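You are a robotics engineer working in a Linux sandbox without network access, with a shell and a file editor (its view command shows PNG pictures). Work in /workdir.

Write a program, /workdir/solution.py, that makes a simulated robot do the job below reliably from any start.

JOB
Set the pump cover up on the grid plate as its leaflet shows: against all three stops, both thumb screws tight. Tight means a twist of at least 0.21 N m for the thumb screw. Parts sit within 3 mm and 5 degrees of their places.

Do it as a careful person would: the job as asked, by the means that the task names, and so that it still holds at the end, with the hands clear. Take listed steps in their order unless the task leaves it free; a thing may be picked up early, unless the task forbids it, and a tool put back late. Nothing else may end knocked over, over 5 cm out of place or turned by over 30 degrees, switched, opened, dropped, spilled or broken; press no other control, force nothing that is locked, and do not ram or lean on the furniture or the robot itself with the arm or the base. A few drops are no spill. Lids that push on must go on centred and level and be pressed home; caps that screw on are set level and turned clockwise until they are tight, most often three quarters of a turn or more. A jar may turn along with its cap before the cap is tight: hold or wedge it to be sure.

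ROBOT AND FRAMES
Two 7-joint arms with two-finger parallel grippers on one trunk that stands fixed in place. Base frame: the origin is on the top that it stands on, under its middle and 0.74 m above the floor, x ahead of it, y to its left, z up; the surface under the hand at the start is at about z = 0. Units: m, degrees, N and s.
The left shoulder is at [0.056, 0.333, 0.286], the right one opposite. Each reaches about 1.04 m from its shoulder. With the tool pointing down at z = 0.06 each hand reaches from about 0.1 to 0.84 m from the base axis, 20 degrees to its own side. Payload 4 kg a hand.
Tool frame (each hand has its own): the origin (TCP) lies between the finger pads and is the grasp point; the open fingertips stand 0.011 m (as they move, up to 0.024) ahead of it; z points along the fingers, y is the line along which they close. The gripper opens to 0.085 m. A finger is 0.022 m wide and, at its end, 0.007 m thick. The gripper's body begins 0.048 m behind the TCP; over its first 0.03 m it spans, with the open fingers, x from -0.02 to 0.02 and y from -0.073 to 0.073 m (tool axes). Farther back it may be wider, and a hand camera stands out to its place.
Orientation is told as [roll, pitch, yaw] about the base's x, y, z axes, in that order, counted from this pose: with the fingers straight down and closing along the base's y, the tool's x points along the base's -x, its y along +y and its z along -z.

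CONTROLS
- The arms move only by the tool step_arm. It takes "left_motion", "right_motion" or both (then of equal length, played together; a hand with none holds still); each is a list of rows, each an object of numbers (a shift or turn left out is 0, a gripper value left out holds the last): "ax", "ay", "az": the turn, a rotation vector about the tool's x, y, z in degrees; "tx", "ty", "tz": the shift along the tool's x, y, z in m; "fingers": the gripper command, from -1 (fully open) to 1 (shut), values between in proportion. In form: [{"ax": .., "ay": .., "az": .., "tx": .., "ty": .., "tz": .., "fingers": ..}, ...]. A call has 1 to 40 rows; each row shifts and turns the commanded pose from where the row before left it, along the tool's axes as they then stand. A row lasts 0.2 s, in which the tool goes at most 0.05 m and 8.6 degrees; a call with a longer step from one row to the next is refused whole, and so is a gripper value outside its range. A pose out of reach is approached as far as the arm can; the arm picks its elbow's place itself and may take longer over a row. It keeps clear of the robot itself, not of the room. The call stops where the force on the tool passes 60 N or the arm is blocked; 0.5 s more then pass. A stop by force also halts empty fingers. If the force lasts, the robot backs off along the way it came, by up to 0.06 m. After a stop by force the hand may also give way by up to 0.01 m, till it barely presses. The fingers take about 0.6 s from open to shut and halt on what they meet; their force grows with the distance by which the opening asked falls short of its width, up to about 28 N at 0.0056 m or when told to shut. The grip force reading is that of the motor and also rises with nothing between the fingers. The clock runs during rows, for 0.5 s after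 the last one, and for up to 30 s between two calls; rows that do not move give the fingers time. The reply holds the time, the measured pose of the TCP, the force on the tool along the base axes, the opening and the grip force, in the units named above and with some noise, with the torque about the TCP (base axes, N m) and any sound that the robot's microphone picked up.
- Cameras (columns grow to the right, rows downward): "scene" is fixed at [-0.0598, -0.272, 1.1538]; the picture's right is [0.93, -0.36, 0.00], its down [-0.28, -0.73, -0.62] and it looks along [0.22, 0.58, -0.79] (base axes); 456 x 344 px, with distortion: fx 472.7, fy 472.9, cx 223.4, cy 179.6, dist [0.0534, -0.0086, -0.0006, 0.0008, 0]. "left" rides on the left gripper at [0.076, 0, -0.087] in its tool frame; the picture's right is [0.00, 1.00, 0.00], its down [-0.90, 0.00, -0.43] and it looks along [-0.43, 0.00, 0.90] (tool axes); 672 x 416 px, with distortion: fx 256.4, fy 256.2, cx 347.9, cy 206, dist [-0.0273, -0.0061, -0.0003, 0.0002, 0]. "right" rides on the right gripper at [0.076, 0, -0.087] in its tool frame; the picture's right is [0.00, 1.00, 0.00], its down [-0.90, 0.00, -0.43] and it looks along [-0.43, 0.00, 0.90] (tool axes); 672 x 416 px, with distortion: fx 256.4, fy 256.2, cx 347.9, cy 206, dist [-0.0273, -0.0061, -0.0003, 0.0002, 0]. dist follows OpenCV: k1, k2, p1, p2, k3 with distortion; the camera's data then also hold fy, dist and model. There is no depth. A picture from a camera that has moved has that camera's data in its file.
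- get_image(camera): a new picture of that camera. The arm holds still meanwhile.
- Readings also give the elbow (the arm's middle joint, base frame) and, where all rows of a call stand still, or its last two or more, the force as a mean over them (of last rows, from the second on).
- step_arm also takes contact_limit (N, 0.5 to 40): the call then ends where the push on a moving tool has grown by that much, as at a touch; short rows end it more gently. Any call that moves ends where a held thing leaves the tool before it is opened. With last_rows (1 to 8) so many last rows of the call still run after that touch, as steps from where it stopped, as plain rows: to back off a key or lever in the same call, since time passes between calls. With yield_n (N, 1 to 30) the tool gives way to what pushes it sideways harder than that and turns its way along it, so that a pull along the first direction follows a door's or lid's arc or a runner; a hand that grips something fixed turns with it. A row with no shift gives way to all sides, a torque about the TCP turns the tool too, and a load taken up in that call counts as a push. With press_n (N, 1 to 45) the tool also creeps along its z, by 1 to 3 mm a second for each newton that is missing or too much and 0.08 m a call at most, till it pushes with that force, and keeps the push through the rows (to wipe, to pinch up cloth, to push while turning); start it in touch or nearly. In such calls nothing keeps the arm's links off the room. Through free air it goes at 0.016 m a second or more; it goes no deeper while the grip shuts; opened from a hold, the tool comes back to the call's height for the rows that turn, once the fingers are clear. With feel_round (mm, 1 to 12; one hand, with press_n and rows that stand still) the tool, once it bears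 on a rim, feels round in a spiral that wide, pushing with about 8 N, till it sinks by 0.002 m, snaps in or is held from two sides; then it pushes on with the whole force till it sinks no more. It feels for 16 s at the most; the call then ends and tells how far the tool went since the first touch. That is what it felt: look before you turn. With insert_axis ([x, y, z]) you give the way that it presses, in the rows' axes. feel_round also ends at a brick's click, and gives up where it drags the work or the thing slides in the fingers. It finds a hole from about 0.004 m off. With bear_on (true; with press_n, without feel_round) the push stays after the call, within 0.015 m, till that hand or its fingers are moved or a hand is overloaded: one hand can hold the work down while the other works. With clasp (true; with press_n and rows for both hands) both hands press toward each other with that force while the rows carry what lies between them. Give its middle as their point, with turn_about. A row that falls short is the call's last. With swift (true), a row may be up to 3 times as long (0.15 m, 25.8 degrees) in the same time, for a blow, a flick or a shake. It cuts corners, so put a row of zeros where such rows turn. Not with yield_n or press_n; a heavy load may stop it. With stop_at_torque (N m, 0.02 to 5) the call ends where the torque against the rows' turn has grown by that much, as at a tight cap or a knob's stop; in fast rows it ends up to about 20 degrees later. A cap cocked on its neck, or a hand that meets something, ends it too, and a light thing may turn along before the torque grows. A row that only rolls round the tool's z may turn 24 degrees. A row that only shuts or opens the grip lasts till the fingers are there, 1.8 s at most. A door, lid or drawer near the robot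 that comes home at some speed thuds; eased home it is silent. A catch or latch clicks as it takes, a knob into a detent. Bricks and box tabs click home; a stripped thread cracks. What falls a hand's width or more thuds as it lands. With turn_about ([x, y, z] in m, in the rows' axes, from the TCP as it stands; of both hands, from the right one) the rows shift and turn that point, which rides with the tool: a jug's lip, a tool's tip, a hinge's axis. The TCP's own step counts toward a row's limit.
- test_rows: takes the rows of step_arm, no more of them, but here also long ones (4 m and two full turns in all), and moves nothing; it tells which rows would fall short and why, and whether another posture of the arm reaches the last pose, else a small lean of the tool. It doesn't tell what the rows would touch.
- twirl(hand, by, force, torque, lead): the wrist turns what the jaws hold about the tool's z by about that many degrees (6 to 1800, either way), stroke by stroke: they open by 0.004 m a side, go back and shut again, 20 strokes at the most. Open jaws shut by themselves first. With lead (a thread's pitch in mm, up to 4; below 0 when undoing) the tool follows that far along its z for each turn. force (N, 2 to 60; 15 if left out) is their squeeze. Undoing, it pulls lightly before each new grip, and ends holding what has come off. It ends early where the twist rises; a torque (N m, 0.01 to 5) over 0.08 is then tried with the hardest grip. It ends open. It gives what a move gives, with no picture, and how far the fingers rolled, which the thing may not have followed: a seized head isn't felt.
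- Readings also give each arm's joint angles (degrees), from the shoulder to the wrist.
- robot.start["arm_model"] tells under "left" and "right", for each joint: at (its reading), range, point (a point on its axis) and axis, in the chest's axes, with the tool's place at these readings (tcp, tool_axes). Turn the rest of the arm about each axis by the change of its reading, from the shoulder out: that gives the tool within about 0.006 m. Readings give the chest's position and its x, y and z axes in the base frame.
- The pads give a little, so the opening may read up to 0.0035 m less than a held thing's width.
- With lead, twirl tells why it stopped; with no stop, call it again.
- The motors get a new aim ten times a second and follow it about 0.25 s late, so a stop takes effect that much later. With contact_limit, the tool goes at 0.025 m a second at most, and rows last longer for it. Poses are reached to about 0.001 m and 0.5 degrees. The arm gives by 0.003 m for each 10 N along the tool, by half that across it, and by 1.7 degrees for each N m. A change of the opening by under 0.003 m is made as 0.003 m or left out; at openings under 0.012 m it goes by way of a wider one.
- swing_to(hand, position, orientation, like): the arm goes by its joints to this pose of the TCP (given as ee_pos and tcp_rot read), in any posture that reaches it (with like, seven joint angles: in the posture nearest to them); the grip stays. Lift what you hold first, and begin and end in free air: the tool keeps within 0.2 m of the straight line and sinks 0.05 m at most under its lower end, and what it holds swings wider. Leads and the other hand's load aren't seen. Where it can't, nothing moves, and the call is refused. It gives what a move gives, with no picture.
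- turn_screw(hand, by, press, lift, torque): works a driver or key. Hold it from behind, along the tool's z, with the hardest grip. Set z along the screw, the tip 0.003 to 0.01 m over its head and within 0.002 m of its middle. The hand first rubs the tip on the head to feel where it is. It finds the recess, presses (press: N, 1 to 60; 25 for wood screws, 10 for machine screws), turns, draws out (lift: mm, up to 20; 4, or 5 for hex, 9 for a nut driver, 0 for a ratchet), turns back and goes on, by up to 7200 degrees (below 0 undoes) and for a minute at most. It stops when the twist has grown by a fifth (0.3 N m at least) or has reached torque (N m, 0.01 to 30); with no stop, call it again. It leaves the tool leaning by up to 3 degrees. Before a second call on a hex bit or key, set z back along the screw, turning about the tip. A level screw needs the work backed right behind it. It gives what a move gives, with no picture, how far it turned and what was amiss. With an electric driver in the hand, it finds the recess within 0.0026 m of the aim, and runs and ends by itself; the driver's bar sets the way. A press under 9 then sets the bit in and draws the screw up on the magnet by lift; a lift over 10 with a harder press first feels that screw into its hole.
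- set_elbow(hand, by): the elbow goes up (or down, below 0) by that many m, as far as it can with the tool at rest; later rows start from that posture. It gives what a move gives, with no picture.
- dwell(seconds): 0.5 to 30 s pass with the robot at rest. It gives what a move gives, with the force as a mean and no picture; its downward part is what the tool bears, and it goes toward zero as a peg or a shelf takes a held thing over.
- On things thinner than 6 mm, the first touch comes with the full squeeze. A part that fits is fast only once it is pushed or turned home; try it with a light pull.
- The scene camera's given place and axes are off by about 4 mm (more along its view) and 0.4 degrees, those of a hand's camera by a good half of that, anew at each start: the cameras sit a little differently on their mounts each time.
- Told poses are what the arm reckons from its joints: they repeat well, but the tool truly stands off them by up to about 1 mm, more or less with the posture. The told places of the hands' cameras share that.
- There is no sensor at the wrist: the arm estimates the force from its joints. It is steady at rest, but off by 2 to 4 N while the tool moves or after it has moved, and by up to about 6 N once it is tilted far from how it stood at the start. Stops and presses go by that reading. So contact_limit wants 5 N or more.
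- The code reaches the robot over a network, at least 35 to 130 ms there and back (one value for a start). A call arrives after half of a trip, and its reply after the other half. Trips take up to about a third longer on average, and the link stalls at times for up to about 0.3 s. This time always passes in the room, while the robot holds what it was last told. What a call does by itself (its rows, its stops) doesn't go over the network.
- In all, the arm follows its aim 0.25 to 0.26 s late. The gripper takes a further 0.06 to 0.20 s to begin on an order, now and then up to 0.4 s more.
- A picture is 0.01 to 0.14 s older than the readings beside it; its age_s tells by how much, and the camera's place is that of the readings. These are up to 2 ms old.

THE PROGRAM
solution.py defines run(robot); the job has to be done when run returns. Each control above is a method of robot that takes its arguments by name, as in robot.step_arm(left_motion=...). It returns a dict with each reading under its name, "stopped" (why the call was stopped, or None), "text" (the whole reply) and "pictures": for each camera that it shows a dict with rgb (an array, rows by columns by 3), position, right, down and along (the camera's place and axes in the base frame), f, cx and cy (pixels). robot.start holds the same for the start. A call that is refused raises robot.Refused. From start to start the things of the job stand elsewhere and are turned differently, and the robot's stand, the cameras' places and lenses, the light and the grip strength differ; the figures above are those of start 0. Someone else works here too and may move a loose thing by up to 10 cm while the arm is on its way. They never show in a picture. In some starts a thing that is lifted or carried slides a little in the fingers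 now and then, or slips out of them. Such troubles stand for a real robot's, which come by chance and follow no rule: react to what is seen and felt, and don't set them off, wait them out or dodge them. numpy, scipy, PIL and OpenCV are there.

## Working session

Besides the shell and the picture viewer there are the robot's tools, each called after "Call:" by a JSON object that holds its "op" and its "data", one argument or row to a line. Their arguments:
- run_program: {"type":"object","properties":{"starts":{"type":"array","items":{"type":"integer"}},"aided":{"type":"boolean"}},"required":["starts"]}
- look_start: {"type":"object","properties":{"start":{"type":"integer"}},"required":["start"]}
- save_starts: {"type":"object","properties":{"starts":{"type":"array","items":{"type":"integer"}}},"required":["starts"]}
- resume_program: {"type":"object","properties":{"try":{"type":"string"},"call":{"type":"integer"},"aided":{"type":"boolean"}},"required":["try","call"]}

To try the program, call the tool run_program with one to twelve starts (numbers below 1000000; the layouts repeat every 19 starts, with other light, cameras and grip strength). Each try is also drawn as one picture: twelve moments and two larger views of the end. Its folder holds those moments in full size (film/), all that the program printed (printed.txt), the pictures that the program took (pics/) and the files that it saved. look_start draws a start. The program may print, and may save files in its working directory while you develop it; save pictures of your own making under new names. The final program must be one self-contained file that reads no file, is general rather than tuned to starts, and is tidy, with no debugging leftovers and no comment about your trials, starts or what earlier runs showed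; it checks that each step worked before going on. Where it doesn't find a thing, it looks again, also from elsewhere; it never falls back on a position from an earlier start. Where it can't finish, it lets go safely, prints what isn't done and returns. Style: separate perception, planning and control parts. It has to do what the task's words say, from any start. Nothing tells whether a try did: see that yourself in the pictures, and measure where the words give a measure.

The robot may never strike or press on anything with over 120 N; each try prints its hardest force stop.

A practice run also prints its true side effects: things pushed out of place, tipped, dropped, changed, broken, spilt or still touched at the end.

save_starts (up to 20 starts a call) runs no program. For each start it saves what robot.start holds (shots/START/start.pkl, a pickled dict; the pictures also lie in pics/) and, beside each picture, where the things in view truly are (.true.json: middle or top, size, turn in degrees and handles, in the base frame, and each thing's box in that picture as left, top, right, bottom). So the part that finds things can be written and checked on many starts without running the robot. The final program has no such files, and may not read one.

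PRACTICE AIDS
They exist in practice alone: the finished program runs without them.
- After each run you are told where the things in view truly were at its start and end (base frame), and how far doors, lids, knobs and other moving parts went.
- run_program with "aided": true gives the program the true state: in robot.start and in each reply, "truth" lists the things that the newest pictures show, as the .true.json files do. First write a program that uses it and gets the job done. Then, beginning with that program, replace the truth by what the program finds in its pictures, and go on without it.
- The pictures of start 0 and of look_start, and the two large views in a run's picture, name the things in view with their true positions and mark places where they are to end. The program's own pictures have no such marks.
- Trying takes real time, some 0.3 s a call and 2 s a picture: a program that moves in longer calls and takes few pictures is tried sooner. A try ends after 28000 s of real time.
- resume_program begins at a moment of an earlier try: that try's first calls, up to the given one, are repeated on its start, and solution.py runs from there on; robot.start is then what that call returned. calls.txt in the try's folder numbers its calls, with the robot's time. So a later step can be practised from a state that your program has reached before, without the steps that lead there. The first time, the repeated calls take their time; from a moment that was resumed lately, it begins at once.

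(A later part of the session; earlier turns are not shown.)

```bash
cd /workdir && cat src/00_head.py src/10_kit.py src/36_holds.py
```

```text
"""Sets the pump cover up on the grid plate, as its leaflet shows."""
import copy
import itertools
from collections import Counter
from contextlib import suppress
from dataclasses import dataclass, replace
from functools import cached_property, lru_cache

import cv2
import numpy as np
from scipy import ndimage
from scipy.optimize import least_squares
from scipy.spatial import ConvexHull
from scipy.spatial.transform import Rotation

# ======================================================================================
# Geometry
# ======================================================================================

UP = np.array([0.0, 0.0, 1.0])
TOOL_DOWN = np.diag([-1.0, 1.0, -1.0])


def unit(v):
    v = np.asarray(v, float)
    return v / np.maximum(np.linalg.norm(v, axis=-1, keepdims=True), 1e-12)


def rotation(vector):
    return Rotation.from_rotvec(vector).as_matrix()


def rotation_vector(matrix):
    return Rotation.from_matrix(matrix).as_rotvec()


def euler_angles(R):
    """Roll, pitch and yaw in degrees."""
    return np.degrees([np.arctan2(R[2, 1], R[2, 2]), -np.arcsin(R[2, 0].clip(-1, 1)), np.arctan2(R[1, 0], R[0, 0])]).tolist()


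def turn_about(axis, angle):
    """Rotations about the coordinate axis with that index, for an array of angles."""
    angle = np.asarray(angle, float)
    i, j = (axis + 1) % 3, (axis + 2) % 3
    matrix = np.zeros(angle.shape + (3, 3))
    matrix[..., axis, axis] = 1.0
    matrix[..., i, i] = matrix[..., j, j] = np.cos(angle)
    matrix[..., j, i] = np.sin(angle)
    matrix[..., i, j] = -np.sin(angle)
    return matrix


def wrap(angle, period=2 * np.pi):
    return (angle + period / 2) % period - period / 2


def angle_between(a, b):
    return float(np.arccos(np.clip(unit(a) @ unit(b), -1.0, 1.0)))


def ramp(x, low, high):
    """0 at low and beyond it, 1 at high and beyond it."""
    return np.clip((x - low) / (high - low), 0, 1)


def box_skin(low, high, spacing):
    """Points on the faces of a box."""
    ticks = [np.linspace(a, b, int(np.ceil((b - a) / spacing)) + 1) for a, b in zip(low, high)]
    points = np.stack(np.meshgrid(*ticks), -1).reshape(-1, 3)
    return points[(np.isclose(points, low) | np.isclose(points, high)).any(1)]


@dataclass(frozen=True, eq=False)
class Pose:
    """A place and an orientation; `a * b` chains poses and `a(points)` carries points."""
    p: np.ndarray
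    R: np.ndarray

    def __mul__(self, other):
        return Pose(self.p + self.R @ other.p, self.R @ other.R)

    def __call__(self, points):
        return np.asarray(points, float) @ self.R.T + self.p

    def inverse(self):
        return Pose(-self.R.T @ self.p, self.R.T)

    def shifted(self, by):
        return Pose(self.p + by, self.R)

    def nudged(self, twist):
        """Shifted by the first three numbers, and turned about its place by the last three."""
        return Pose(self.p + twist[:3], rotation(twist[3:6]) @ self.R)

    @property
    def axis(self):
        return self.R[:, 2]

    @property
    def yaw(self):
        return float(np.arctan2(self.R[1, 0], self.R[0, 0]))


def level_pose(x, y, z, yaw=0.0):
    return Pose(np.array([x, y, z], float), turn_about(2, yaw))


ORIGIN = level_pose(0, 0, 0)


def tool_turn(yaw, lean=0.0):
    """The tool pointing down; a lean above zero tips it about its y with the camera up."""
    return turn_about(2, yaw) @ TOOL_DOWN @ turn_about(1, lean)


# ======================================================================================
# The kit and its leaflet. Lengths are in metres, but shapes are given in millimetres.
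# The plate's frame lies at its middle hole, on its top, with x to the right and y away from
# the yellow stripe. A round part's frame lies at its lower tip, with z along it.
# ======================================================================================

MM = 0.001
PITCH = 0.030
PLATE_TOP = 0.016
GRID = [(u, v) for u in range(-3, 4) for v in range(-2, 3)]
INSERTS = [(-2, 0), (2, 0)]
HOLE_RADIUS = 0.004
PEG_LENGTH = 0.013


def hole_point(hole):
    return np.array([hole[0] * PITCH, hole[1] * PITCH, 0.0])


GRID_POINTS = np.array([hole_point(hole) for hole in GRID])


def lathe(*rings, at=(0, 0), sides=32):
    """The corners of a convex solid made of rings, each given as (height, radius)."""
    turn = np.arange(sides) * 2 * np.pi / sides
    return MM * np.concatenate([
        np.column_stack([at[0] + r * np.cos(turn), at[1] + r * np.sin(turn), np.full(sides, z)])
        for z, r in rings])


def slab(xs, ys, zs, rounding):
    """The corners of a block whose upright edges are rounded."""
    return np.concatenate([
        lathe((zs[0], rounding), (zs[1], rounding), at=(x, y), sides=12)
        for x in (xs[0] + rounding, xs[1] - rounding) for y in (ys[0] + rounding, ys[1] - rounding)])


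@dataclass(frozen=True, eq=False)
class Kind:
    """One sort of part: its convex pieces in its own paint and in bare metal, and its holes."""
    name: str
    paint: str
    painted: list
    bare: list = ()
    holes: list = ()        # (x, y, z, radius) of each mouth
    flat: bool = False      # lies on its face; all others are round
    lying: float = 90.0     # its tilt when it lies on the bench
    facets: int = 0         # turns about z that look the same; 0 for any

    @property
    def pieces(self):
        return [*self.painted, *self.bare]

    @cached_property
    def corners(self):
        return np.concatenate(self.pieces)

    @cached_property
    def middle(self):
        """The middle of its painted bulk."""
        hulls = [ConvexHull(piece) for piece in self.painted]
        return np.average([(h.min_bound + h.max_bound) / 2 for h in hulls], 0, [h.volume for h in hulls])

    @cached_property
    def planes(self):
        """For each piece, the planes of its faces."""
        return [np.unique(ConvexHull(piece).equations.round(6), axis=0) for piece in self.pieces]

    @cached_property
    def skin(self):
        """Points spread closely over its surface."""
        points = []
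        for piece, planes in zip(self.pieces, self.planes):
            inner = piece.mean(0)
            rays = box_skin(piece.min(0), piece.max(0), 0.0014) - inner
            reach = rays @ planes[:, :3].T / -(planes[:, 3] + planes[:, :3] @ inner)
            points.append(inner + rays / reach.max(1, keepdims=True))
        return np.concatenate(points)

    def some_skin(self, count):
        return self.skin[np.random.default_rng(0).permutation(len(self.skin))[:count]]


PEG = lathe((0, 3.1), (0.7, 3.7), (13, 3.7))
REST = Kind("rest", "blue", [lathe((13, 9.8), (32, 9.8), (33, 8.8))], [PEG])
STOP = Kind("stop", "red", [lathe((13, 7.9), (48.2, 7.9), (51, 5.1))], [PEG])
POST = Kind("heel post", "green", [lathe((13, 8.9), (40.3, 8.9), (41, 8.2))],
            [PEG, lathe((41, 3.7), (50.5, 3.7), (52, 2.4))])
TOWER = Kind("tower", "black", [lathe((13, 7.9), (17, 7.9)), lathe((17, 4.9), (55, 4.9)),
                                lathe((54.5, 8), (59.5, 15), (75, 15), (81, 8), sides=6)],
             [PEG], lying=84.0, facets=6)
SCREW = Kind("thumb screw", "gold", [lathe((46, 7.9), (57, 7.9)), lathe((57, 14), (68.2, 14), (69, 13.4))],
             [lathe((0, 2.8), (1, 3.6), (46, 3.8))], lying=80.0)
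STRAP = Kind("strap", "orange", [slab((-31.8, 39.9), (-10, 10), (0, 11.8), 2)],
             holes=[(0, 0, 12, 4.5), (30, 0, 12, 4)], flat=True, facets=1)
COVER = Kind("cover", "grey", [slab((-51, 51), (-41.6, 51.4), (0, 8.5), 7.5), lathe((8, 17), (34, 16.5)),
                               lathe((8, 9), (17, 9), at=(25.8, -28))],
             holes=[(0, 0, 33.6, 9.2), (25.8, -28, 17, 5)]
             + [(x, y, 8.5, 2.8) for x in (-43, 43) for y in (-33.75, 43.3)], flat=True, facets=1)
PLATE = Kind("plate", "grey", [slab((-110, 110), (-80, 80), (-16, 0), 4),
                               slab((-135, 135), (-12, 12), (-16, -8), 1)], flat=True, facets=1)
HOLDERS = [Kind("holder", "grey", [slab((-48, 48), (-85, 85), (0, top), 5)], flat=True, facets=2,
                holes=[(x, y, top, 4) for x in (-28, 28) for y in (-62, 0, 62)]) for top in (20, 24)]
COUNTS = {REST: 3, STOP: 3, POST: 2, COVER: 1, STRAP: 2, SCREW: 2, TOWER: 2}


@dataclass(eq=False)
class Part:
    kind: Kind
    pose: Pose

    @property
    def middle(self):
        return self.pose(self.kind.middle)

    @property
    def pieces(self):
        return [self.pose(piece) for piece in self.kind.pieces]

    def gaps(self, points):
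        """About how far points lie from each piece; below zero, how deep in it."""
        local = self.pose.inverse()(points)
        return np.array([(local @ planes[:, :3].T + planes[:, 3]).max(-1) for planes in self.kind.planes])

    def covers(self, points, gap):
        """Which points lie within about that gap of the part."""
        return self.gaps(points).min(0) < gap

    def lies_under(self, other, gap):
        """Whether the other part is in the way of lifting this one."""
        points = other.pose(other.kind.some_skin(300))
        points = points[np.linalg.norm((points - self.middle)[:, :2], axis=1) < 0.08]
        return bool(self.covers(points - np.arange(0.005, 0.09, 0.005)[:, None, None] * UP, gap).any())


@dataclass(frozen=True, eq=False)
class Seat:
    """Where a part belongs, in the plate's frame."""
    kind: Kind
    hole: tuple
    height: float = -PEG_LENGTH
    yaw: float = 0.0
    play: float = 0.004     # how far off a seated part may seem to be, with two degrees for each millimetre

    def __str__(self):
        return f"{self.kind.name} at hole {self.hole}"

    @property
    def pose(self):
        return level_pose(*hole_point(self.hole)[:2], self.height, self.yaw)


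REST_TOP, POST_SHOULDER, SCREW_TRAVEL = 0.020, 0.028, 0.006
LEAFLET = ([Seat(REST, hole) for hole in ((-1, 1), (-1, -1), (1, 0))]
           + [Seat(STOP, hole) for hole in ((-2, 1), (-1, 2), (1, 2))]
           + [Seat(POST, hole) for hole in ((-3, 0), (3, 0))]
           + [Seat(COVER, (0, 0), REST_TOP, play=0.003)]
           + [Seat(STRAP, hole, POST_SHOULDER, yaw, play=0.002) for hole, yaw in zip(INSERTS, (np.pi, 0.0))]
           + [Seat(SCREW, hole, 0.0) for hole in INSERTS]
           + [Seat(TOWER, hole) for hole in ((-3, 2), (3, 2))])
COVER_SEAT, = (seat for seat in LEAFLET if seat.kind is COVER)
SCREW_SEATS = [seat for seat in LEAFLET if seat.kind is SCREW]
# Where each stop meets the cover: the point on the cover, the way to the stop, and the gap
# that is left there between a cover and a stop that both stand exactly over their holes.
STOP_CONTACTS = [((-.0515, .03, 0), (-1, 0, 0), .0005), ((-.03, .0518, 0), (0, 1, 0), .0002),
                 ((.03, .0518, 0), (0, 1, 0), .0002)]
SPARE_HOLES = [(-3, -2), (3, -2), (-2, -2), (2, -2), (0, -2)]

# The work place, in the plate's frame: two walls, and a row of leaflets that lean back.
LEFT_WALL, BACK_WALL, FRONT_EDGE, TAPE = -0.38, 0.42, -0.39, 0.32
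LEAFLET_FOOT, LEAFLET_LEFT, LEAFLET_TOP, LEAFLET_SLOPE = 0.222, -0.23, 0.27, np.radians(57.0)


def room_heights(plate, points):
    """How high the walls and the leaflets stand over points of the bench."""
    u, v, _ = np.moveaxis(plate.inverse()(points), -1, 0)
    leaflet = np.clip((v - LEAFLET_FOOT) * np.tan(LEAFLET_SLOPE), 0, LEAFLET_TOP) * (u > LEAFLET_LEFT)
    return np.where((u < LEFT_WALL) | (v > BACK_WALL), np.inf, leaflet)


def wall_gaps(plate, points):
    """How far points are from the walls and the leaflets."""
    u, v, _ = np.moveaxis(plate.inverse()(points), -1, 0)
    z = points[..., 2]
    face = (LEAFLET_FOOT - v) * np.sin(LEAFLET_SLOPE) + z * np.cos(LEAFLET_SLOPE)
    beside = np.hypot(np.maximum(LEAFLET_LEFT - u, 0), np.maximum(face, 0))
    leaflet = np.maximum(np.where(beside > 0, beside, face), z - LEAFLET_TOP)
    return np.minimum(leaflet, np.minimum(u - LEFT_WALL, BACK_WALL - v))


def behind_leaflet(plate, points, places):
    """Which points are hidden by the leaflets from these places: their sight passes under the slope."""
    start, end = plate.inverse()(points), plate.inverse()(places)
    share = (LEAFLET_LEFT + 0.015 - start[..., :1]) / np.maximum(end[..., :1] - start[..., :1], 1e-6)
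    _, v, z = np.moveaxis(start + np.clip(share, 0, 1) * (end - start), -1, 0)
    return (share[..., 0] < 1) & (z + PLATE_TOP < (v - LEAFLET_FOOT - 0.005) * np.tan(LEAFLET_SLOPE))



# ======================================================================================
# Planning: ways to hold a part, and room for the hand
# ======================================================================================

@dataclass(frozen=True)
class Zone:
    """Where the pads can bear on a part, in millimetres: across its y once it is spun about its z."""
    width: float
    zs: tuple
    xs: tuple = (0, 0)
    spin: float = 0.0
    cost: float = 0.0


ZONES = {
    REST: [Zone(19.6, (13, 32))],
    STOP: [Zone(15.8, (13, 48))],
    POST: [Zone(17.8, (13, 40))],
    TOWER: [Zone(26, (59.5, 75), (-6, 6)), Zone(30, (59.5, 75), spin=30, cost=1.0), Zone(9.8, (17, 54), cost=0.6)],
    SCREW: [Zone(28, (57, 68)), Zone(15.8, (46, 57), cost=0.5), Zone(7.6, (15, 46), cost=0.8)],
    STRAP: [Zone(20, (0, 11.8), (-30, 38)), Zone(20, (0, 11.8), (-38, 30), spin=180)],
    COVER: [Zone(33.6, (12, 34), spin=spin) for spin in (90, 270)]}
LEANS = np.radians(np.arange(-150, 151, 15))
STEEPEST = np.radians(62)
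STAND_OFF = 0.08
PAD_HALF_WIDTH, PAD_LENGTH, PALM = 0.011, 0.037, -0.048


@dataclass(frozen=True, eq=False)
class Holds:
    """Places of the TCP in a part's frame that share one orientation and one opening."""
    width: float
    R: np.ndarray
    places: np.ndarray
    costs: np.ndarray


@lru_cache(maxsize=None)
def holds_of(kind):
    """The ways to hold a part so that the pads bear well on it and nothing else of the hand touches it."""
    families = []
    for zone, lean in itertools.product(ZONES[kind], [0.0] if kind.flat else LEANS):
        spun, R = turn_about(2, np.radians(zone.spin)), tool_turn(np.radians(zone.spin), lean)
        width, tip = zone.width * MM, fingertip(zone.width * MM)
        contact = MM * np.array([(x, 0, z) for x in np.arange(zone.xs[0], zone.xs[1] + 1, 2)
                                 for z in np.arange(zone.zs[0], zone.zs[1] + .1, 1)]) @ spun.T
        places = MM * np.array([(x, 0, z) for x in np.arange(zone.xs[0] - 28, zone.xs[1] + 29, 2)
                                for z in np.arange(zone.zs[0] - 29, zone.zs[1] + 29, 2)]) @ spun.T
        x, _, z = np.moveaxis((contact - places[:, None]) @ R, -1, 0)
        depth = np.minimum(PAD_HALF_WIDTH - np.abs(x), np.minimum(tip - z, z - tip + PAD_LENGTH))
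        length = np.max([np.where(depth > 0.001, a, -1).max(1) - np.where(depth > 0.001, a, 1).min(1)
                         for a in (x, z)], 0)
        depth = depth.max(1)
        good = (length > 0.0055) & (depth > 0.003)
        places, length, depth = places[good], length[good], depth[good]
        x, y, z = np.moveaxis((kind.some_skin(2500) - places[:, None]) @ R, -1, 0)
        between = (((np.abs(x) < PAD_HALF_WIDTH + 0.002) & (z < tip + 0.002))
                   | ((np.abs(x) < 0.022) & (z < tip - PAD_LENGTH + 0.001)))
        good = ~(between & ((np.abs(y) > width / 2 + 0.0006) | (z < PALM + 0.004))).any(1)
        costs = zone.cost + 0.008 / (length + 0.001) + 0.004 / depth
        if kind is STRAP:
            costs += 15 * np.abs(places[:, 0] - 0.024)
        if good.any():
            families.append(Holds(width, R, places[good], costs[good]))
    return families


def spins_of(kind, pose):
    """The poses that look the same as this one; for a round part, a ring of them."""
    R = pose.R
    if not kind.facets:
        across = level_across(pose) if 15 < tilt_of(pose) < 165 else unit(np.cross(pose.axis, [1.0, 0.0, 0.0]))
        R = np.column_stack([np.cross(across, pose.axis), across, pose.axis])
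    count = kind.facets or 24
    return [Pose(pose.p, R @ turn_about(2, 2 * np.pi * i / count)) for i in range(count)]


class Clearance:
    """How far it is sideways from a point to the nearest thing that stands as high as it."""
    CELL, STEP, FAR = 0.001, 0.002, 0.1
    TIGHT = 0.0015

    def __init__(self, plate, points):
        corners = plate([BENCH_LOW - 0.03, BENCH_HIGH + [0.13, 0.03, 0]])[:, :2]
        self.low = np.array([*corners.min(0), -self.STEP])
        self.size = np.array([self.CELL, self.CELL, self.STEP])
        self.shape = np.array([*np.ptp(corners, axis=0) / self.CELL, 55], int)
        ground = self.low + flat_grid(*(np.arange(count) + 0.5 for count in self.shape[:2]), 1) * self.size
        heights = np.minimum(room_heights(plate, ground), 1).astype(np.float32)
        np.maximum.at(heights, self.cells(points)[:2], points[:, 2].astype(np.float32))
        heights = cv2.morphologyEx(heights, cv2.MORPH_CLOSE, np.ones((3, 3), np.uint8))
        self.room = np.zeros(self.shape[[2, 0, 1]], np.uint8)
        for level in range(1, self.shape[2]):
            free = (heights < (level - 1) * self.STEP + 0.0005).astype(np.uint8)
            self.room[level] = 2 * np.minimum(cv2.distanceTransform(free, cv2.DIST_L2, 5), self.FAR / self.CELL)

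    def cells(self, points):
        index = np.clip((points - self.low) / self.size, 0, self.shape - 1).astype(np.int32)
        return index[..., 0], index[..., 1], index[..., 2]

    def beside(self, points):
        i, j, level = self.cells(points)
        return (self.room[level, i, j] - 1.0) * self.CELL / 2

    def for_hand(self, width, R, places, margin=0.0, coarseness=1):
        """The room round a hand that is just open enough for this width, at each place."""
        points, gaps = hand_skin(width + 2 * self.TIGHT, coarseness)
        points = points @ R.T - (gaps[:, None] + margin) * UP
        points = points[np.argsort(points[:, 2])]
        room = self.beside(places[:, None] + points[:8]).min(1)
        points = points[points[:, 2] + places[:, 2].min() < self.shape[2] * self.STEP]
        alive = room >= self.TIGHT
        if len(points) and alive.any():
            room[alive] = self.beside(places[alive, None] + points).min(1)
        return room

    def cost(self, width, R, places, exact):
        """What the lack of room costs at each place; infinite where the hand does not fit."""
        room = self.for_hand(width, R, places, coarseness=1 if exact else 4)
        fits = room >= self.TIGHT
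        if exact and fits.any() and R[2, 2] > -0.98:
            for back in (STAND_OFF / 3, STAND_OFF):
                room[fits] = np.minimum(room, self.for_hand(width, R, places - back * R[:, 2]))[fits]
            fits = room >= self.TIGHT
        cost = np.where(fits, 0.008 / (np.maximum(room, 0) + self.TIGHT), np.inf)
        if fits.any():
            cost[fits] += 0.5 * (self.for_hand(width, R, places[fits], 0.002, coarseness=4) < self.TIGHT)
        return cost

    def opening(self, width, tool):
        """The opening that leaves as much room inside the fingers as outside them."""
        room = self.for_hand(width, tool.R, tool.p[None])[0]
        return width + 2 * float(np.clip((self.TIGHT + room) / 2, 0.002, 0.008))
```

```bash
cd /workdir && cat src/30_arm.py src/32_room.py
```

```text
# ======================================================================================
# Planning: the robot's body
# ======================================================================================

class Chain:
    """Kinematics of one arm. Every method takes arrays of postures, in radians."""
    AXIS_OF_JOINT = (2, 1, 2, 1, 2, 1, 2)

    def __init__(self, model, chest):
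        self.limits = np.radians(model["range"])
        carry, points, self.signs = ORIGIN, [], np.ones(7)
        for i, index in enumerate(self.AXIS_OF_JOINT):
            point, axis = chest + model["point"][i], unit(model["axis"][i])
            points.append(carry(point))
            self.signs[i] = np.sign((carry.R @ axis)[index])
            back = rotation(-axis * np.radians(model["at"][i]))
            carry = carry * Pose(point - back @ point, back)
        points.append(carry(chest + model["tcp"]))
        self.base, self.shoulder = points[0], points[1]
        self.links = np.diff(points, axis=0)
        self.tool_axes = np.round(carry.R @ np.transpose(model["tool_axes"]))
        self.upper, self.fore, self.hand = np.diff(np.array(points)[1::2, 2])

    def forward(self, q):
        """The joints' points and the TCP, the joints' axes and the tool's orientation."""
        R = np.broadcast_to(np.eye(3), q.shape[:-1] + (3, 3))
        points, axes = [np.broadcast_to(self.base, q.shape[:-1] + (3,))], []
        for i, index in enumerate(self.AXIS_OF_JOINT):
            axes.append(R[..., index] * self.signs[i])
            R = R @ turn_about(index, q[..., i] * self.signs[i])
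            points.append(points[-1] + R @ self.links[i])
        return np.stack(points, -2), np.stack(axes, -2), R @ self.tool_axes

    def tool(self, q):
        points, _, R = self.forward(q)
        return Pose(points[-1], R)

    def solve(self, q, p, R, rounds=4):
        """The postures nearest to q that reach these poses, and whether they do."""
        for step in range(rounds + 1):
            points, axes, now = self.forward(q)
            turn = 0.5 * np.cross(now, R, axis=-2).sum(-1)
            error = np.concatenate([p - points[:, -1], 0.3 * turn], -1)
            if step == rounds:
                return q, np.linalg.norm(error, axis=-1) < 5e-4
            J = np.concatenate([np.cross(axes, points[:, -1:] - points[:, :-1]), 0.3 * axes], -1)
            gain = np.linalg.solve(J.transpose(0, 2, 1) @ J + 2e-5 * np.eye(6), error[..., None])
            q = q + np.clip((J @ gain)[..., 0], -0.4, 0.4)

    def slack(self, q):
        """How far the joint that is nearest to an end of its range is from it."""
        return np.minimum(q - self.limits[:, 0], self.limits[:, 1] - q).min(-1)

    def postures(self, p, R, swivels=np.radians(np.arange(-104, 105, 16))):
        """Postures for several tool poses, each with the index of the pose it reaches."""
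        reach = p - self.hand * R[..., 2] - self.shoulder
        span = np.linalg.norm(reach, axis=-1)
        index = np.flatnonzero((span < self.upper + self.fore - 0.004) & (span > 0.235))
        index, swivel, arm_flip, wrist_flip = (
            a.ravel() for a in np.meshgrid(index, swivels, [1, -1], [1, -1], indexing="ij"))
        reach, span = reach[index], span[index, None]
        along = reach / span
        above = unit(UP - along * along[:, 2:])
        out = np.cos(swivel)[:, None] * above + np.sin(swivel)[:, None] * np.cross(along, above)
        foot = (self.upper ** 2 - self.fore ** 2 + span ** 2) / (2 * span)
        elbow = along * foot + out * np.sqrt(np.maximum(self.upper ** 2 - foot ** 2, 0))
        q = np.zeros((len(index), 7))

        def aim(direction, flip):
            return (np.arctan2(flip * direction[:, 1], flip * direction[:, 0]),
                    flip * np.arccos(np.clip(direction[:, 2], -1, 1)))

        q[:, 0], q[:, 1] = aim(elbow / self.upper, arm_flip)
        frame = turn_about(2, q[:, 0]) @ turn_about(1, q[:, 1])
        q[:, 2], q[:, 3] = aim(np.einsum("nji,nj->ni", frame, unit(reach - elbow)), 1)
        frame = frame @ turn_about(2, q[:, 2]) @ turn_about(1, q[:, 3])
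        left = frame.transpose(0, 2, 1) @ R[index] @ self.tool_axes.T
        q[:, 4], q[:, 5] = aim(left[..., 2], wrist_flip)
        q[:, 6] = np.arctan2(wrist_flip * left[:, 2, 1], -wrist_flip * left[:, 2, 0])
        q *= self.signs
        keep = self.slack(q) > 0
        index = index[keep]
        q, reached = self.solve(q[keep], p[index], R[index])
        keep = reached & (self.slack(q) > MIN_SLACK)
        return q[keep], index[keep]


MIN_SLACK = np.radians(4.0)
FULL_OPENING = 0.085
CAMERA_IN_TOOL = Pose(np.array([0.076, 0.0, -0.087]), rotation([0, -0.445, 0]) @ turn_about(2, np.pi / 2))

# Balls that cover the robot: (x, y, z, radius), or for an arm (joint, share of the way to
# the next joint, radius).
ARM_BALLS = np.array(
    [(1, s, r) for s, r in ((0, .068), (.33, .058), (.66, .05))]
    + [(2, s, r) for s, r in ((0, .05), (.33, .052), (.66, .06))]
    + [(3, s, r) for s, r in ((0, .068), (.33, .058), (.66, .048))]
    + [(4, s, r) for s, r in ((0, .042), (.5, .048))]
    + [(5, s, r) for s, r in ((0, .052), (.3, .046), (.6, .042))])
HAND_BALLS = np.array(
    [(0, 0, -.16, .042), (0, 0, -.12, .042), (.05, .022, -.152, .032), (.05, -.022, -.152, .032),
     (.082, 0, -.098, .022), (-.042, 0, -.1, .024), (0, 0, -.075, .028), (0, .045, -.08, .032), (0, -.045, -.08, .032)])
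MAST_BALLS = np.array(
    [(0, 0, z, .046) for z in (.015, .055)]
    + [(x, 0, .092, .028) for x in np.arange(-.09, .07, .025)]
    + [(-.163 * s, 0, .1 + .62 * s, .026) for s in np.linspace(0, 1, 22)]
    + [(-.15, 0, .8, .05), (-.13, 0, .86, .07)])


def fingertip(opening):
    """How far the fingertips stand ahead of the TCP."""
    return min(0.024, np.sqrt(0.0571 ** 2 - (opening / 2 - 0.0049) ** 2) - 0.032)


def hand_boxes(opening):
    """The gripper as boxes (low corner, high corner) in the tool frame, fingertips first."""
    half, tip = opening / 2, fingertip(opening)
    knuckle = 0.062 + 0.011 * opening / FULL_OPENING
    pairs = [((-.011, half, tip - .016), (.011, half + .0085, tip)),
             ((-.011, half, tip - .037), (.011, half + .0125, tip - .016)),
             ((-.0195, half, tip - .062), (.0195, half + .032, tip - .038))]
    boxes = []
    for low, high in pairs:
        boxes += [(low, high), ((low[0], -high[1], low[2]), (high[0], -low[1], high[2]))]
    boxes += [((-.02, -knuckle, -.1), (.02, knuckle, -.048)),
              ((-.037, -.037, -.18), (.037, .037, -.097)),
              ((-.056, -.02, -.119), (-.03, .02, -.082)),
              ((.035, -.045, -.17), (.077, .045, -.135)),
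              ((.066, -.015, -.114), (.1, .015, -.081))]
    return np.array(boxes)


@lru_cache(maxsize=None)
def hand_skin(opening, coarseness=1):
    """Points on the gripper, and how far each has to stay above whatever lies below it."""
    points, gaps = [], []
    for i, box in enumerate(hand_boxes(opening)):
        finger = i < 4
        points.append(box_skin(*box, coarseness * (0.0056 if finger else 0.011)))
        gaps.append(np.full(len(points[-1]), 0.0008 if finger else 0.004))
    return np.concatenate(points), np.concatenate(gaps)


def carry_all(p, R, points):
    """The same points as each of several poses carries them."""
    return p[:, None] + points @ R.transpose(0, 2, 1)


def ball_gaps(centres, radii, balls):
    """The least gap between each of several sets of balls and one fixed set."""
    squares = ((centres ** 2).sum(-1)[..., None] - 2 * centres @ balls[:, :3].T
               + (balls[:, :3] ** 2).sum(-1))
    return (np.sqrt(np.maximum(squares, 0)) - radii[:, None] - balls[:, 3]).min((-1, -2))


def finger_balls(opening):
    tip = fingertip(opening)
    return np.array([(0, side * (opening / 2 + y), tip - back, r) for side in (1, -1)
                     for y, back, r in ((.004, .006, .013), (.006, .026, .014), (.013, .054, .025))])


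def body_balls(chain, q, fingers):
    """Centres and radii of the balls that cover an arm and its hand, given those of fingers and load."""
    points, _, R = chain.forward(q)
    joint, share = ARM_BALLS[:, 0].astype(int), ARM_BALLS[:, 1:2]
    arm = points[:, joint] * (1 - share) + points[:, joint + 1] * share
    hand = np.concatenate([HAND_BALLS, fingers])
    return (np.concatenate([arm, carry_all(points[:, -1], R, hand[:, :3])], 1),
            np.concatenate([ARM_BALLS[:, 2], hand[:, 3]]))


def column_balls(chain):
    return np.array([(*chain.base[:2], z, 0.052) for z in np.arange(0.02, 0.25, 0.032)])


# ======================================================================================
# Planning: free space and paths
# ======================================================================================

TRAVEL_FLOOR = 0.11
# The robot sets its elbow a little differently from a plan, so the arm keeps farther off the walls there.
ELBOW_PLAY = 0.02 * ramp(np.abs(ARM_BALLS[:, 0] + ARM_BALLS[:, 1] - 3), 1.5, 0)


class FreeSpace:
    """Where one arm, with its load, is clear of the room and of the rest of the robot."""

    def __init__(self, chain, plate, other_chain, other_posture, fingers):
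        self.chain, self.plate, self.fingers = chain, plate, fingers
        centres, radii = body_balls(other_chain, other_posture[None], finger_balls(FULL_OPENING))
        self.fixed = np.concatenate(
            [MAST_BALLS, column_balls(other_chain), np.column_stack([centres[0], radii])])
        self.column = column_balls(chain)

    def gaps(self, q, floor=0.0):
        """The least gap in each posture, with the hand kept above the floor height."""
        centres, radii = body_balls(self.chain, q, self.fingers)
        arm = len(ARM_BALLS)
        undersides = centres[..., 2] - radii
        folded = (np.linalg.norm(centres[:, arm - 2:, None] - centres[:, None, :6], axis=-1)
                  - radii[arm - 2:, None] - radii[:6])
        gaps = [ball_gaps(centres[:, 1:], radii[1:], self.fixed),
                ball_gaps(centres[:, 6:], radii[6:], self.column),
                folded.min((1, 2)), undersides[:, :arm - 1].min(1) - 0.06]
        if floor:
            gaps.append(undersides[:, arm - 1:].min(1) - floor + 0.02)
        if self.plate is not None:
            radii[:arm] += ELBOW_PLAY
            gaps.append((wall_gaps(self.plate, centres[:, 1:]) - radii[1:]).min(1))
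        return np.min(gaps, 0)

    def floor_lift(self, q):
        """How far the hand has to rise from each posture to be at travelling height."""
        centres, radii = body_balls(self.chain, q, self.fingers)
        return TRAVEL_FLOOR + 0.003 - (centres[..., 2] - radii)[:, len(ARM_BALLS) - 1:].min(1)

    def detour(self, starts, ends):
        """A cost for straight moves of the joints that take the tool far off its way, or that are not clear."""
        q = starts + np.linspace(0, 1, 7)[:, None, None] * (ends - starts)
        blocked = self.gaps(q[1:-1].reshape(-1, 7)).reshape(5, -1).min(0) < 0.01
        return 8 * np.maximum(straying(self.chain.forward(q)[0][..., -1, :]) - 0.04, 0) + 2.5 * blocked

    def path(self, start, goal):
        """Postures that lead from start to goal by clear straight moves of the joints, or None.
        Routes branch out from both ends until two of them meet."""
        ends = np.array([start, goal])
        tightest = self.gaps(ends, TRAVEL_FLOOR) - 0.004

        def clear(q):
            least = (tightest + 0.03 * np.abs(q[:, None] - ends).max(-1)).min(1)
            return self.gaps(q, TRAVEL_FLOOR) > np.minimum(least, 0.015)

        if headway(clear, ends[:1], ends[1:])[0] == 1:
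            return [goal]
        chance = np.random.default_rng(0)
        low, high = (self.chain.limits + [0.1, -0.1]).T
        trees = [[start]], [[goal]]
        for spread in (0.15, 0.3, 0.5, 0.8) + (1.2, 0.6, 2.0) * 6:
            vias = start + chance.uniform(0, 1, (120, 1)) * (goal - start)
            vias = np.clip(vias + chance.normal(0, spread, vias.shape), low, high)
            vias = vias[(self.gaps(vias, TRAVEL_FLOOR) > 0.02) & (straightness(vias) == 0)]
            if len(vias):
                heads, tails = (branch_out(clear, tree, vias) for tree in trees)
                routes = [head + tail[-2::-1] for head, tail in zip(heads, tails) if head and tail]
                if routes:
                    return cut_short(clear, min(routes, key=self.length), chance)
        return None

    def length(self, route):
        """The cost of a route, for the joints and for the tool."""
        q = np.concatenate([np.linspace(a, b, 6) for a, b in zip(route, route[1:])])
        return travel(*route) + 4 * straying(self.chain.forward(q)[0][:, -1])


def headway(clear, starts, ends):
    """Which share of each straight move from a start to its end is clear."""
    starts, ends = np.broadcast_arrays(starts, ends)
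    count = 2 + int(np.abs(ends - starts).max() / 0.06)
    passed = np.zeros(len(starts), int)
    for first in range(0, count, 8):
        alive = np.flatnonzero(passed == first)
        if len(alive):
            shares = np.arange(first + 1, min(first + 8, count) + 1)[:, None] / count
            q = starts[alive, None] + shares * (ends - starts)[alive, None]
            passed[alive] += np.logical_and.accumulate(clear(q.reshape(-1, 7)).reshape(len(alive), -1), 1).sum(1)
    return passed / count


def branch_out(clear, tree, vias):
    """Adds routes that lead towards the vias, and returns for each via the route to it, or None."""
    tips = np.array([route[-1] for route in tree])
    nearest = travel(vias[:, None], tips).argmin(1)
    arrivals = []
    for i, via, share in zip(nearest, vias, headway(clear, tips[nearest], vias)):
        tip = via if share == 1 else tips[i] + 0.7 * share * (via - tips[i])
        if share > 0.05 and straightness(tip) == 0:
            tree.append(tree[i] + [tip])
        arrivals.append(tree[-1] if share == 1 else None)
    return arrivals


def cut_short(clear, route, chance):
    """The corners of a route after its start, once those that are needless have been left out
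    and the others drawn in as far as they go."""
    for _ in range(4):
        corners, at = route[:1], 0
        while at < len(route) - 1:
            shares = headway(clear, route[at][None], np.array(route[at + 1:]))
            at += 1 + np.flatnonzero(shares == 1).max(initial=0)
            corners.append(route[at])
        route = corners
        for i in range(1, len(route) - 1):
            before, corner, after = route[i - 1:i + 2]
            options = corner + chance.uniform(0, 1, (40, 7)) ** 2 * ((before + after) / 2 - corner)
            passable = headway(clear, before[None], options) + headway(clear, options, after[None]) == 2
            options = options[passable & (straightness(options) == 0)]
            route[i] = min([corner, *options], key=lambda option: travel(before, option, after))
    return route[1:]


def travel(*postures):
    """The cost of going through these postures: mostly the turn of the busiest joint."""
    steps = [np.abs(b - a) for a, b in zip(postures, postures[1:])]
    return sum(step.max(-1) + 0.15 * step.sum(-1) for step in steps)


def straightness(q):
    """Above zero where the elbow or the wrist is nearly straight: the robot may not find such a posture."""
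    return np.maximum(0.55 - np.abs(q[..., 5]), 0) + np.maximum(0.4 - q[..., 3], 0)


def halfway(start, end):
    options = start + np.array([.5, .4, .6, .3, .7, .2, .8])[:, None] * (end - start)
    return options[straightness(options).argmin()]


def straying(track):
    """How far the points of a track get from the straight way between its ends."""
    way = track[-1] - track[0]
    shares = ((track - track[0]) * way).sum(-1, keepdims=True) / ((way * way).sum(-1, keepdims=True) + 1e-9)
    return np.linalg.norm(track - track[0] - np.clip(shares, 0, 1) * way, axis=-1).max(0)


def swings(chain, start, end):
    """A straight move of the joints, cut into pieces in which the tool strays little."""
    track = chain.forward(np.linspace(start, end, 15))[0][:, -1]
    if straying(track) < 0.14 and track[:, 2].min() > min(track[0, 2], track[-1, 2]) - 0.035:
        return [end]
    middle = halfway(start, end)
    return swings(chain, start, middle) + swings(chain, middle, end)
```

```bash
cd /workdir && cat src/38_moves.py src/34_views.py
```

```text
# ======================================================================================
# Planning: which part goes where, and in which hand
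# ======================================================================================

@dataclass(frozen=True, eq=False)
class Stance:
    """How the hand stands at one end of a move."""
    part_pose: Pose
    tool: Pose
    posture: np.ndarray
    opening: float

    @property
    def stand_off(self):
        return self.tool.shifted(-STAND_OFF * self.tool.axis)


@dataclass(frozen=True, eq=False)
class Goal:
    """A pose to bring a part to: in a seat of the plate, or else on the bench."""
    pose: Pose
    seat: Seat = None


@dataclass(frozen=True, eq=False)
class Move:
    arm: object
    part: Part
    goal: Goal
    width: float
    pick: Stance
    place: Stance
    cost: float


def cheapest(moves):
    return min((move for move in moves if move), key=lambda move: move.cost, default=None)


class Planner:
    """Plans moves for the bench as it is now. Each arm comes with its free space, and the
    setbacks are (arm, tool pose) pairs that did not work."""
    EASY = 8.5

    def __init__(self, bench, spaces, setbacks):
        self.bench, self.spaces, self.setbacks = bench, spaces, setbacks
        self.maps = {}

    def clearance(self, *without):
        if without not in self.maps:
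            self.maps = {without: Clearance(self.bench.plate, self.bench.obstacles(without))}
        return self.maps[without]

    def reach(self, arm, p, R):
        """Postures from which the arm can come down to these tool poses: each with the index of its
        pose, and a cost."""
        space, chain = self.spaces[arm], arm.chain
        q, index = chain.postures(p, R, FEW_SWIVELS)
        cost = np.zeros(len(q))
        for back, lift, least in ((0, 0, .002), (STAND_OFF, 0, .002), (STAND_OFF, .07, .012), (0, TRAVEL_FLOOR + .02, .012)):
            q, reached = chain.solve(q, p[index] - back * R[index, :, 2] + lift * UP, R[index], rounds=5)
            gaps = space.gaps(q)
            cost = cost + strain(chain, q) * 0.4 + 11 * np.maximum(0.035 - gaps, 0)
            good = reached & (chain.slack(q) > MIN_SLACK) & (gaps > least)
            q, index, cost = q[good], index[good], cost[good]
        for failed, tool in self.setbacks:
            if failed is arm:
                near = np.linalg.norm(p - tool.p, axis=-1) < 0.03
                cost += 1.5 * (near & ((R * tool.R).sum((1, 2)) > 2.85))[index]
        return q, index, cost

    def carry(self, arm, picks, places, costs):
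        """The best way between two sets of tool poses, given a table of costs for their pairs: the
        whole cost, and at each end the index of the pose and the posture. None if there is no way."""
        (q0, index0, cost0), (q1, index1, cost1) = self.reach(arm, *picks), self.reach(arm, *places)
        cost0 = cost0 + 0.08 * travel(arm.posture, q0)
        total = costs[index0][:, index1] + cost0[:, None] + cost1 + 0.15 * travel(q0[:, None], q1)
        if not np.isfinite(total).any():
            return None
        a, b = np.unravel_index(np.argsort(total, axis=None)[:240:2], total.shape)
        total = total[a, b] + self.spaces[arm].detour(q0[a], q1[b])
        a, b = a[total.argmin()], b[total.argmin()]
        return total.min(), (index0[a], q0[a]), (index1[b], q1[b])

    def transfer(self, part, goals, stations=(), without=(), limit=np.inf):
        """The cheapest move that takes a part straight to one of these goals, or None. It starts where
        the part is, or else at one of the stations; some other parts may be thought away."""
        clearance = self.clearance(part, *without)
        starts = [(pose, None) for start in stations or [part] for pose in spins_of(part.kind, start.pose)]
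        ends = [(pose, goal) for goal in goals for pose in spins_of(part.kind, goal.pose)]
        families = []
        for holds in holds_of(part.kind):
            picks, places = self.handy(holds, starts, 0.2 if stations else 0.6), self.handy(holds, ends, 0.2)
            if picks and places:
                least = holds.costs.min() + sum(min(way[2] for way in ways) for ways in (picks, places))
                families.append((least, holds, picks, places))
        best = None
        for least, *family in sorted(families, key=lambda family: family[0]):
            if least + 1.5 < (best.cost if best else limit):
                best = cheapest([best, self.best_of(part, clearance, *family)])
        return best

    @staticmethod
    def handy(holds, poses, most_roll):
        """Of these (pose, goal) pairs, those that keep the hand upright enough, each with a cost."""
        ways = []
        for pose, goal in poses:
            R = pose.R @ holds.R
            tilt, roll = angle_between(R[:, 2], -UP), abs(R[2, 1])
            if tilt < STEEPEST and roll < most_roll:
                ways.append((pose, goal, 1.1 * tilt + 2 * roll))
        return ways

    def best_of(self, part, clearance, holds, *both):
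        """The cheapest move with one family of holds and these ways to pick and to place."""
        places, costs, both = holds.places, holds.costs, list(both)
        for exact in (False, True):
            tables = []
            for end, ways in enumerate(both):
                table = np.array([clearance.cost(holds.width, pose.R @ holds.R, pose(places), exact) + cost
                                  for pose, _, cost in ways])
                useful = np.isfinite(table).any(1)
                if not useful.any():
                    return None
                both[end] = list(itertools.compress(ways, useful))
                tables.append(table[useful])
            if not exact:
                worth = [costs + tables[0].min(0) + tables[1].min(0)]
                worth += [worth[0] - table.min(0).clip(0, 9) + table.clip(0, 9).mean(0) for table in tables]
                keep = np.unique(np.argsort(worth, axis=1)[:, :6])
                places, costs = places[keep], costs[keep]
        costs = costs + tables[0][:, None] + tables[1]
        tools = [(np.array([pose(places[i]) for (pose, *_), i in zip(ways, table.argmin(1))]),
                  np.array([pose.R @ holds.R for pose, *_ in ways])) for ways, table in zip(both, tables)]
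        moves = []
        for arm in self.spaces:
            way = self.carry(arm, *tools, costs.min(-1))
            if way:
                cost, (i, q0), (j, q1) = way
                hold, stances = Pose(places[costs[i, j].argmin()], holds.R), []
                for (pose, *_), q in ((both[0][i], q0), (both[1][j], q1)):
                    stances.append(Stance(pose, pose * hold, q, clearance.opening(holds.width, pose * hold)))
                moves.append(Move(arm, part, both[1][j][1], holds.width, *stances, cost))
        return cheapest(moves)

    def upright_over(self, point, yaws):
        """The best arm, tool pose and posture for working straight down at a point."""
        R = np.array([tool_turn(yaw) for yaw in yaws])
        options = [(cost + 0.08 * travel(arm.posture, q), arm, Pose(point, R[i]), q) for arm in self.spaces
                   for q, i, cost in zip(*self.reach(arm, np.tile(point, (len(R), 1)), R))]
        if not options:
            raise Setback("neither arm reaches there")
        return min(options, key=lambda option: option[0])[1:]

    def spare_holes(self, part):
        """Goals in the free holes along the plate's front."""
        if part.kind.flat:
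            return []
        depth = -PLATE_TOP if part.kind is SCREW else -PEG_LENGTH
        goals = [self.goal_of(Seat(part.kind, hole, depth)) for hole in SPARE_HOLES]
        return [goal for goal in goals if not self.in_the_way(Part(part.kind, goal.pose), 0.012)][:3]

    def spare_spots(self, part, shun=()):
        """Goals on the roomiest free spots of the bench, where the part lies on its side or face."""
        plate, kind = self.bench.plate, part.kind
        spots = plate(flat_grid(np.arange(-0.28, 0.27, 0.01), np.arange(-0.3, 0.15, 0.01), 0.001 - PLATE_TOP))
        spots = spots.reshape(-1, 3)
        room = self.clearance(part).beside(spots)
        posts = [MAST_BALLS[0], *(arm.chain.base for arm in self.spaces), *shun]
        room = np.min([room] + [np.linalg.norm((spots - post[:3])[:, :2], axis=1) - 0.08 for post in posts], 0)
        worth = np.where(room > np.linalg.norm(kind.corners - kind.middle, axis=1).max() + 0.005,
                         room - 0.08 * np.linalg.norm(spots - part.middle, axis=1), -1)
        goals = []
        while worth.max() > -1 and len(goals) < 48:
            spot = spots[worth.argmax()]
            worth[np.linalg.norm(spots - spot, axis=1) < 0.07] = -1
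            for yaw in np.radians(range(0, 360, 30)):
                pose = centred(kind, spot, turn_about(2, yaw) @ turn_about(1, 0 if kind.flat else np.radians(kind.lying)))
                goals.append(Goal(pose.shifted(-pose(kind.corners)[:, 2].min() * UP)))
        return goals

    def goal_of(self, seat):
        return Goal(self.bench.plate * seat.pose, seat)

    def in_the_way(self, part, gap):
        """The movable parts that lie over this one."""
        return [other for other in self.bench.movable() if other is not part and part.lies_under(other, gap)]

    def set_aside(self, part, shun):
        """A move that takes a part, or first what lies on it, to somewhere far from these points."""
        for _ in range(3):
            part = max([part, *self.in_the_way(part, -0.0015)], key=lambda other: other.middle[2])
        holes = [goal for goal in self.spare_holes(part)
                 if all(np.linalg.norm(goal.pose.p - point) > 0.06 for point in shun)]
        return ((part.kind is not SCREW and holes and self.transfer(part, holes))
                or self.transfer(part, self.spare_spots(part, shun) + holes))

    def by_way_of(self, part, stations, goals):
        """A move to a station from which the part can go on to one of the goals, at the cost of both.
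        By turns, the station is tried that is best for the one move and for the other."""
        best, stations = None, list(stations)
        for turn in range(min(12, len(stations))):
            if turn % 2:
                onward = self.transfer(part, goals, stations)
                if onward is None:
                    break
                station = min(stations, key=lambda goal: np.linalg.norm(goal.pose.p - onward.pick.part_pose.p))
                move = self.transfer(part, [station])
            else:
                move = self.transfer(part, stations)
                if move is None:
                    break
                station = move.goal
                onward = self.transfer(part, goals, [station])
            stations.remove(station)
            best = cheapest([best, move and onward and replace(move, cost=move.cost + onward.cost - 3)])
            if best and (turn or best.cost < self.EASY - 2):
                break
        return best

    def making_room(self, part, goals):
        """A move that takes away a neighbour which keeps the hand from the part or from its goal."""
        ends = [part.middle, goals[0].pose.p]

        def distance(other):
            return min(np.linalg.norm(other.middle - end) for end in ends)

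        near = sorted((other for other in self.bench.loose() if other is not part and distance(other) < 0.12),
                      key=distance)
        for crowd in [[other] for other in near[:3]] + [near] * (len(near) > 1):
            onward = self.transfer(part, goals, without=crowd)
            for other in crowd if onward else []:
                move = self.set_aside(other, ends)
                if move:
                    return replace(move, cost=move.cost + onward.cost - 3)
        return None

    def towards(self, seat):
        """The next move on the way to filling a seat, or None."""
        goal = self.goal_of(seat)
        if seat is COVER_SEAT and self.bench.cover_on_rests():
            return self.transfer(self.bench.cover_on_rests(), [goal])
        parts = [part for part in self.bench.loose() if part.kind is seat.kind]
        blockers = self.in_the_way(Part(seat.kind, goal.pose), 0.022 if seat.kind in (COVER, SCREW) else 0.003)
        if any(blocker not in parts for blocker in blockers) or len(blockers) > 1:
            return cheapest(self.set_aside(blocker, [goal.pose.p]) for blocker in blockers)
        parts = blockers or parts
        free = [part for part in parts if not self.in_the_way(part, -0.0015)]
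        if not free:
            return cheapest(self.set_aside(other, [part.middle, goal.pose.p])
                            for part in parts for other in self.in_the_way(part, -0.0015))
        best = None
        for part in sorted(free, key=lambda part: tilt_of(part.pose)):
            best = cheapest([best, self.transfer(part, [goal], limit=best.cost if best else np.inf)])
        for part in free:
            holes = self.spare_holes(part)
            for plan in (lambda: self.by_way_of(part, holes, [goal]),
                         lambda: self.making_room(part, [goal, *holes]),
                         lambda: self.by_way_of(part, self.spare_spots(part), [goal, *holes])):
                if best is None or best.cost > self.EASY:
                    best = cheapest([best, plan()])
        return best

# ======================================================================================
# Planning: where to look from, and where to wait
# ======================================================================================

FEW_SWIVELS = np.radians([-75, -50, -25, 0, 25, 50, 75])


def strain(chain, q):
    """A cost for postures near the end of a joint's range, or with a joint that is nearly straight."""
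    return 4.0 * np.maximum(0.35 - chain.slack(q), 0) + 8.0 * straightness(q)


def nearest_postures(space, now, p, R, swivels=FEW_SWIVELS):
    """For each tool pose that the arm can hold at travelling height, its cheapest posture."""
    q, index = space.chain.postures(p, R, swivels)
    cost = travel(now, q) + strain(space.chain, q)
    clear = np.flatnonzero(space.gaps(q, TRAVEL_FLOOR) > 0.018) if len(q) else index
    order = clear[np.argsort(cost[clear])]
    best = order[np.sort(np.unique(index[order], return_index=True)[1])]
    return q[best], index[best], cost[best]


def parking_postures(space, now):
    """Postures with the hand high over the arm's own side, the cheapest first."""
    y = space.chain.base[1]
    poses = [((x, y * side, z), turn_about(1, -pitch) @ TOOL_DOWN @ turn_about(2, roll))
             for x, side, z in ((.36, 1, .6), (.42, .95, .68), (.36, 1.2, .6))
             for pitch in np.radians([20, 40, 60]) for roll in np.radians(range(0, 360, 30))]
    p, R = (np.array(column) for column in zip(*poses))
    return nearest_postures(space, now, p, R, np.radians([-30, -15, 0, 15, 30]))[0]


def easy_postures(space, p, R, floor):
    """All postures for these tool poses that are well clear of everything, and of their joints' ends."""
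    q, _ = space.chain.postures(p, R, FEW_SWIVELS)
    return q[(space.gaps(q, floor) > 0.018) & (space.chain.slack(q) > 0.1) & (straightness(q) == 0)]


def aimed_tools(targets, distances, tilts, chance):
    """Tool poses whose camera has each target clear of the fingers, from a random side."""
    count = len(targets)
    frames = (turn_about(2, chance.uniform(-np.pi, np.pi, count)) @ turn_about(0, np.pi - tilts)
              @ turn_about(2, chance.uniform(-np.pi, np.pi, count)))
    places = targets - frames[..., 2] * distances[:, None]
    R = frames @ turn_about(0, -0.25) @ CAMERA_IN_TOOL.R.T
    return places - R @ CAMERA_IN_TOOL.p, R


def sight_of(space, camera, q, points, opening=FULL_OPENING):
    """For each posture, which points its camera sees past the robot, and where it stands."""
    joints, _, R = space.chain.forward(q)
    places, frames = joints[:, -1] + R @ CAMERA_IN_TOOL.p, R @ CAMERA_IN_TOOL.R
    lines = points - places[:, None]
    pixels = camera.lens.pixels(lines @ frames)
    size = np.array(camera.lens.shape[::-1])
    seen = (sample(camera.beside_hand(opening), pixels) > 0) & ((pixels > 20) & (pixels < size - 20)).all(-1)
    seen &= ~behind_leaflet(space.plate, points, places[:, None])
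    lengths = np.linalg.norm(lines, axis=-1)
    blockers = np.concatenate([space.fixed, space.column])
    blockers = blockers[blockers[:, 2] < 0.5]
    for i in range(len(q)):
        offsets = blockers[:, :3] - places[i]
        along = np.clip(lines[i] @ offsets.T / lengths[i, :, None], 0, lengths[i, :, None])
        seen[i] &= ((offsets ** 2).sum(1) - along ** 2 > blockers[:, 3] ** 2).all(1)
    return seen, places


def coverage(points, places, seen, earlier):
    """How much views from these places add to what earlier (place, seen) views gave each point."""
    lines = places[:, None] - points
    distance = np.linalg.norm(lines, axis=-1)
    worth = seen * np.clip((0.56 - distance) / 0.2, 0, 1) * np.clip((lines[..., 2] / distance - 0.5) / 0.2, 0, 1)
    for place, gained in earlier:
        apart = np.arccos(np.clip((unit(lines) * unit(place - points)).sum(-1), -1, 1))
        worth *= 1 - np.minimum(gained * 2, 1) * np.clip(1 - apart / 0.45, 0, 1)
    return worth


def survey_postures(space, camera, now, points, wanted, earlier, chance, most=10):
    """Postures from which the points are seen as often as wanted, from different sides."""
    count = 700
    targets = points[chance.integers(len(points), size=count)]
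    tools = aimed_tools(targets, chance.uniform(0.24, 0.42, count), chance.uniform(0, 0.65, count), chance)
    q = easy_postures(space, *tools, TRAVEL_FLOOR + 0.03)
    q = q[np.argsort(travel(now, q) + chance.uniform(0, 3, len(q)))[:900]]
    seen, places = sight_of(space, camera, q, points)
    worth = coverage(points, places, seen, earlier)
    missing = np.maximum(wanted - sum(gained for _, gained in earlier), 0) * np.ones(len(points))
    chosen = []
    while len(chosen) < most and len(q):
        gain = (np.minimum(worth, missing) * missing / wanted).sum(1)
        best = np.argmax(gain / (1.5 + travel(now, q)))
        if gain[best] < 0.012 * len(points):
            break
        now, gained = q[best], worth[best].copy()
        chosen.append(now)
        earlier.append((places[best], gained))
        missing = np.maximum(missing - gained, 0)
        worth = coverage(points, places, seen, earlier)
    return chosen


def plate_postures(space, now, plate, chance):
    """Postures that show the plate from near by, with the hand turned four different ways."""
    count = 600
    p, R = aimed_tools(np.tile(plate.p, (count, 1)), chance.uniform(.18, .25, count),
                       chance.uniform(0, .65, count), chance)
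    q = easy_postures(space, p, R, TRAVEL_FLOOR)
    chosen = []
    while len(q) and len(chosen) < 4:
        now = q[travel(now, q).argmin()]
        chosen.append(now)
        q = q[space.chain.forward(q)[2][..., 1] @ space.chain.tool(now).R[:, 1] < 0.35]
    return chosen


def close_postures(space, camera, now, then, point, span, earlier, things, chance):
    """Postures on the way from now to then that show a point and this span round it from near by,
    past these things and from another side than the earlier places do; the best first."""
    count = 2000
    p, R = aimed_tools(np.tile(point, (count, 1)), chance.uniform(.17, .27, count), chance.uniform(0, .85, count), chance)
    lines = unit(p + R @ CAMERA_IN_TOOL.p - point)
    fresh = np.all([lines @ unit(place - point) < np.cos(0.5) for place in earlier] + [np.ones(count, bool)], 0)
    order = np.flatnonzero(fresh)[np.argsort(-(R[fresh] * space.chain.tool(then).R).sum((1, 2)))]
    order = np.concatenate([order[:100], order[100::8]])
    q, _, cost = nearest_postures(space, then, p[order], R[order])
    if not len(q):
        return q
    seen, places = sight_of(space, camera, q, around(point, span))
    sight = point + unit(places - point) * np.arange(0.012, 0.13, 0.006)[:, None, None]
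    for thing in things:
        if 0.008 < np.linalg.norm(thing.middle - point) < 0.2:
            cost += 2 * thing.covers(sight, 0.006).any(0)
    cost += 0.5 * travel(now, q) + 6 * np.linalg.norm(places - point, axis=1) + 6 * (1 - seen.mean(1))
    return q[np.argsort(cost)]
```

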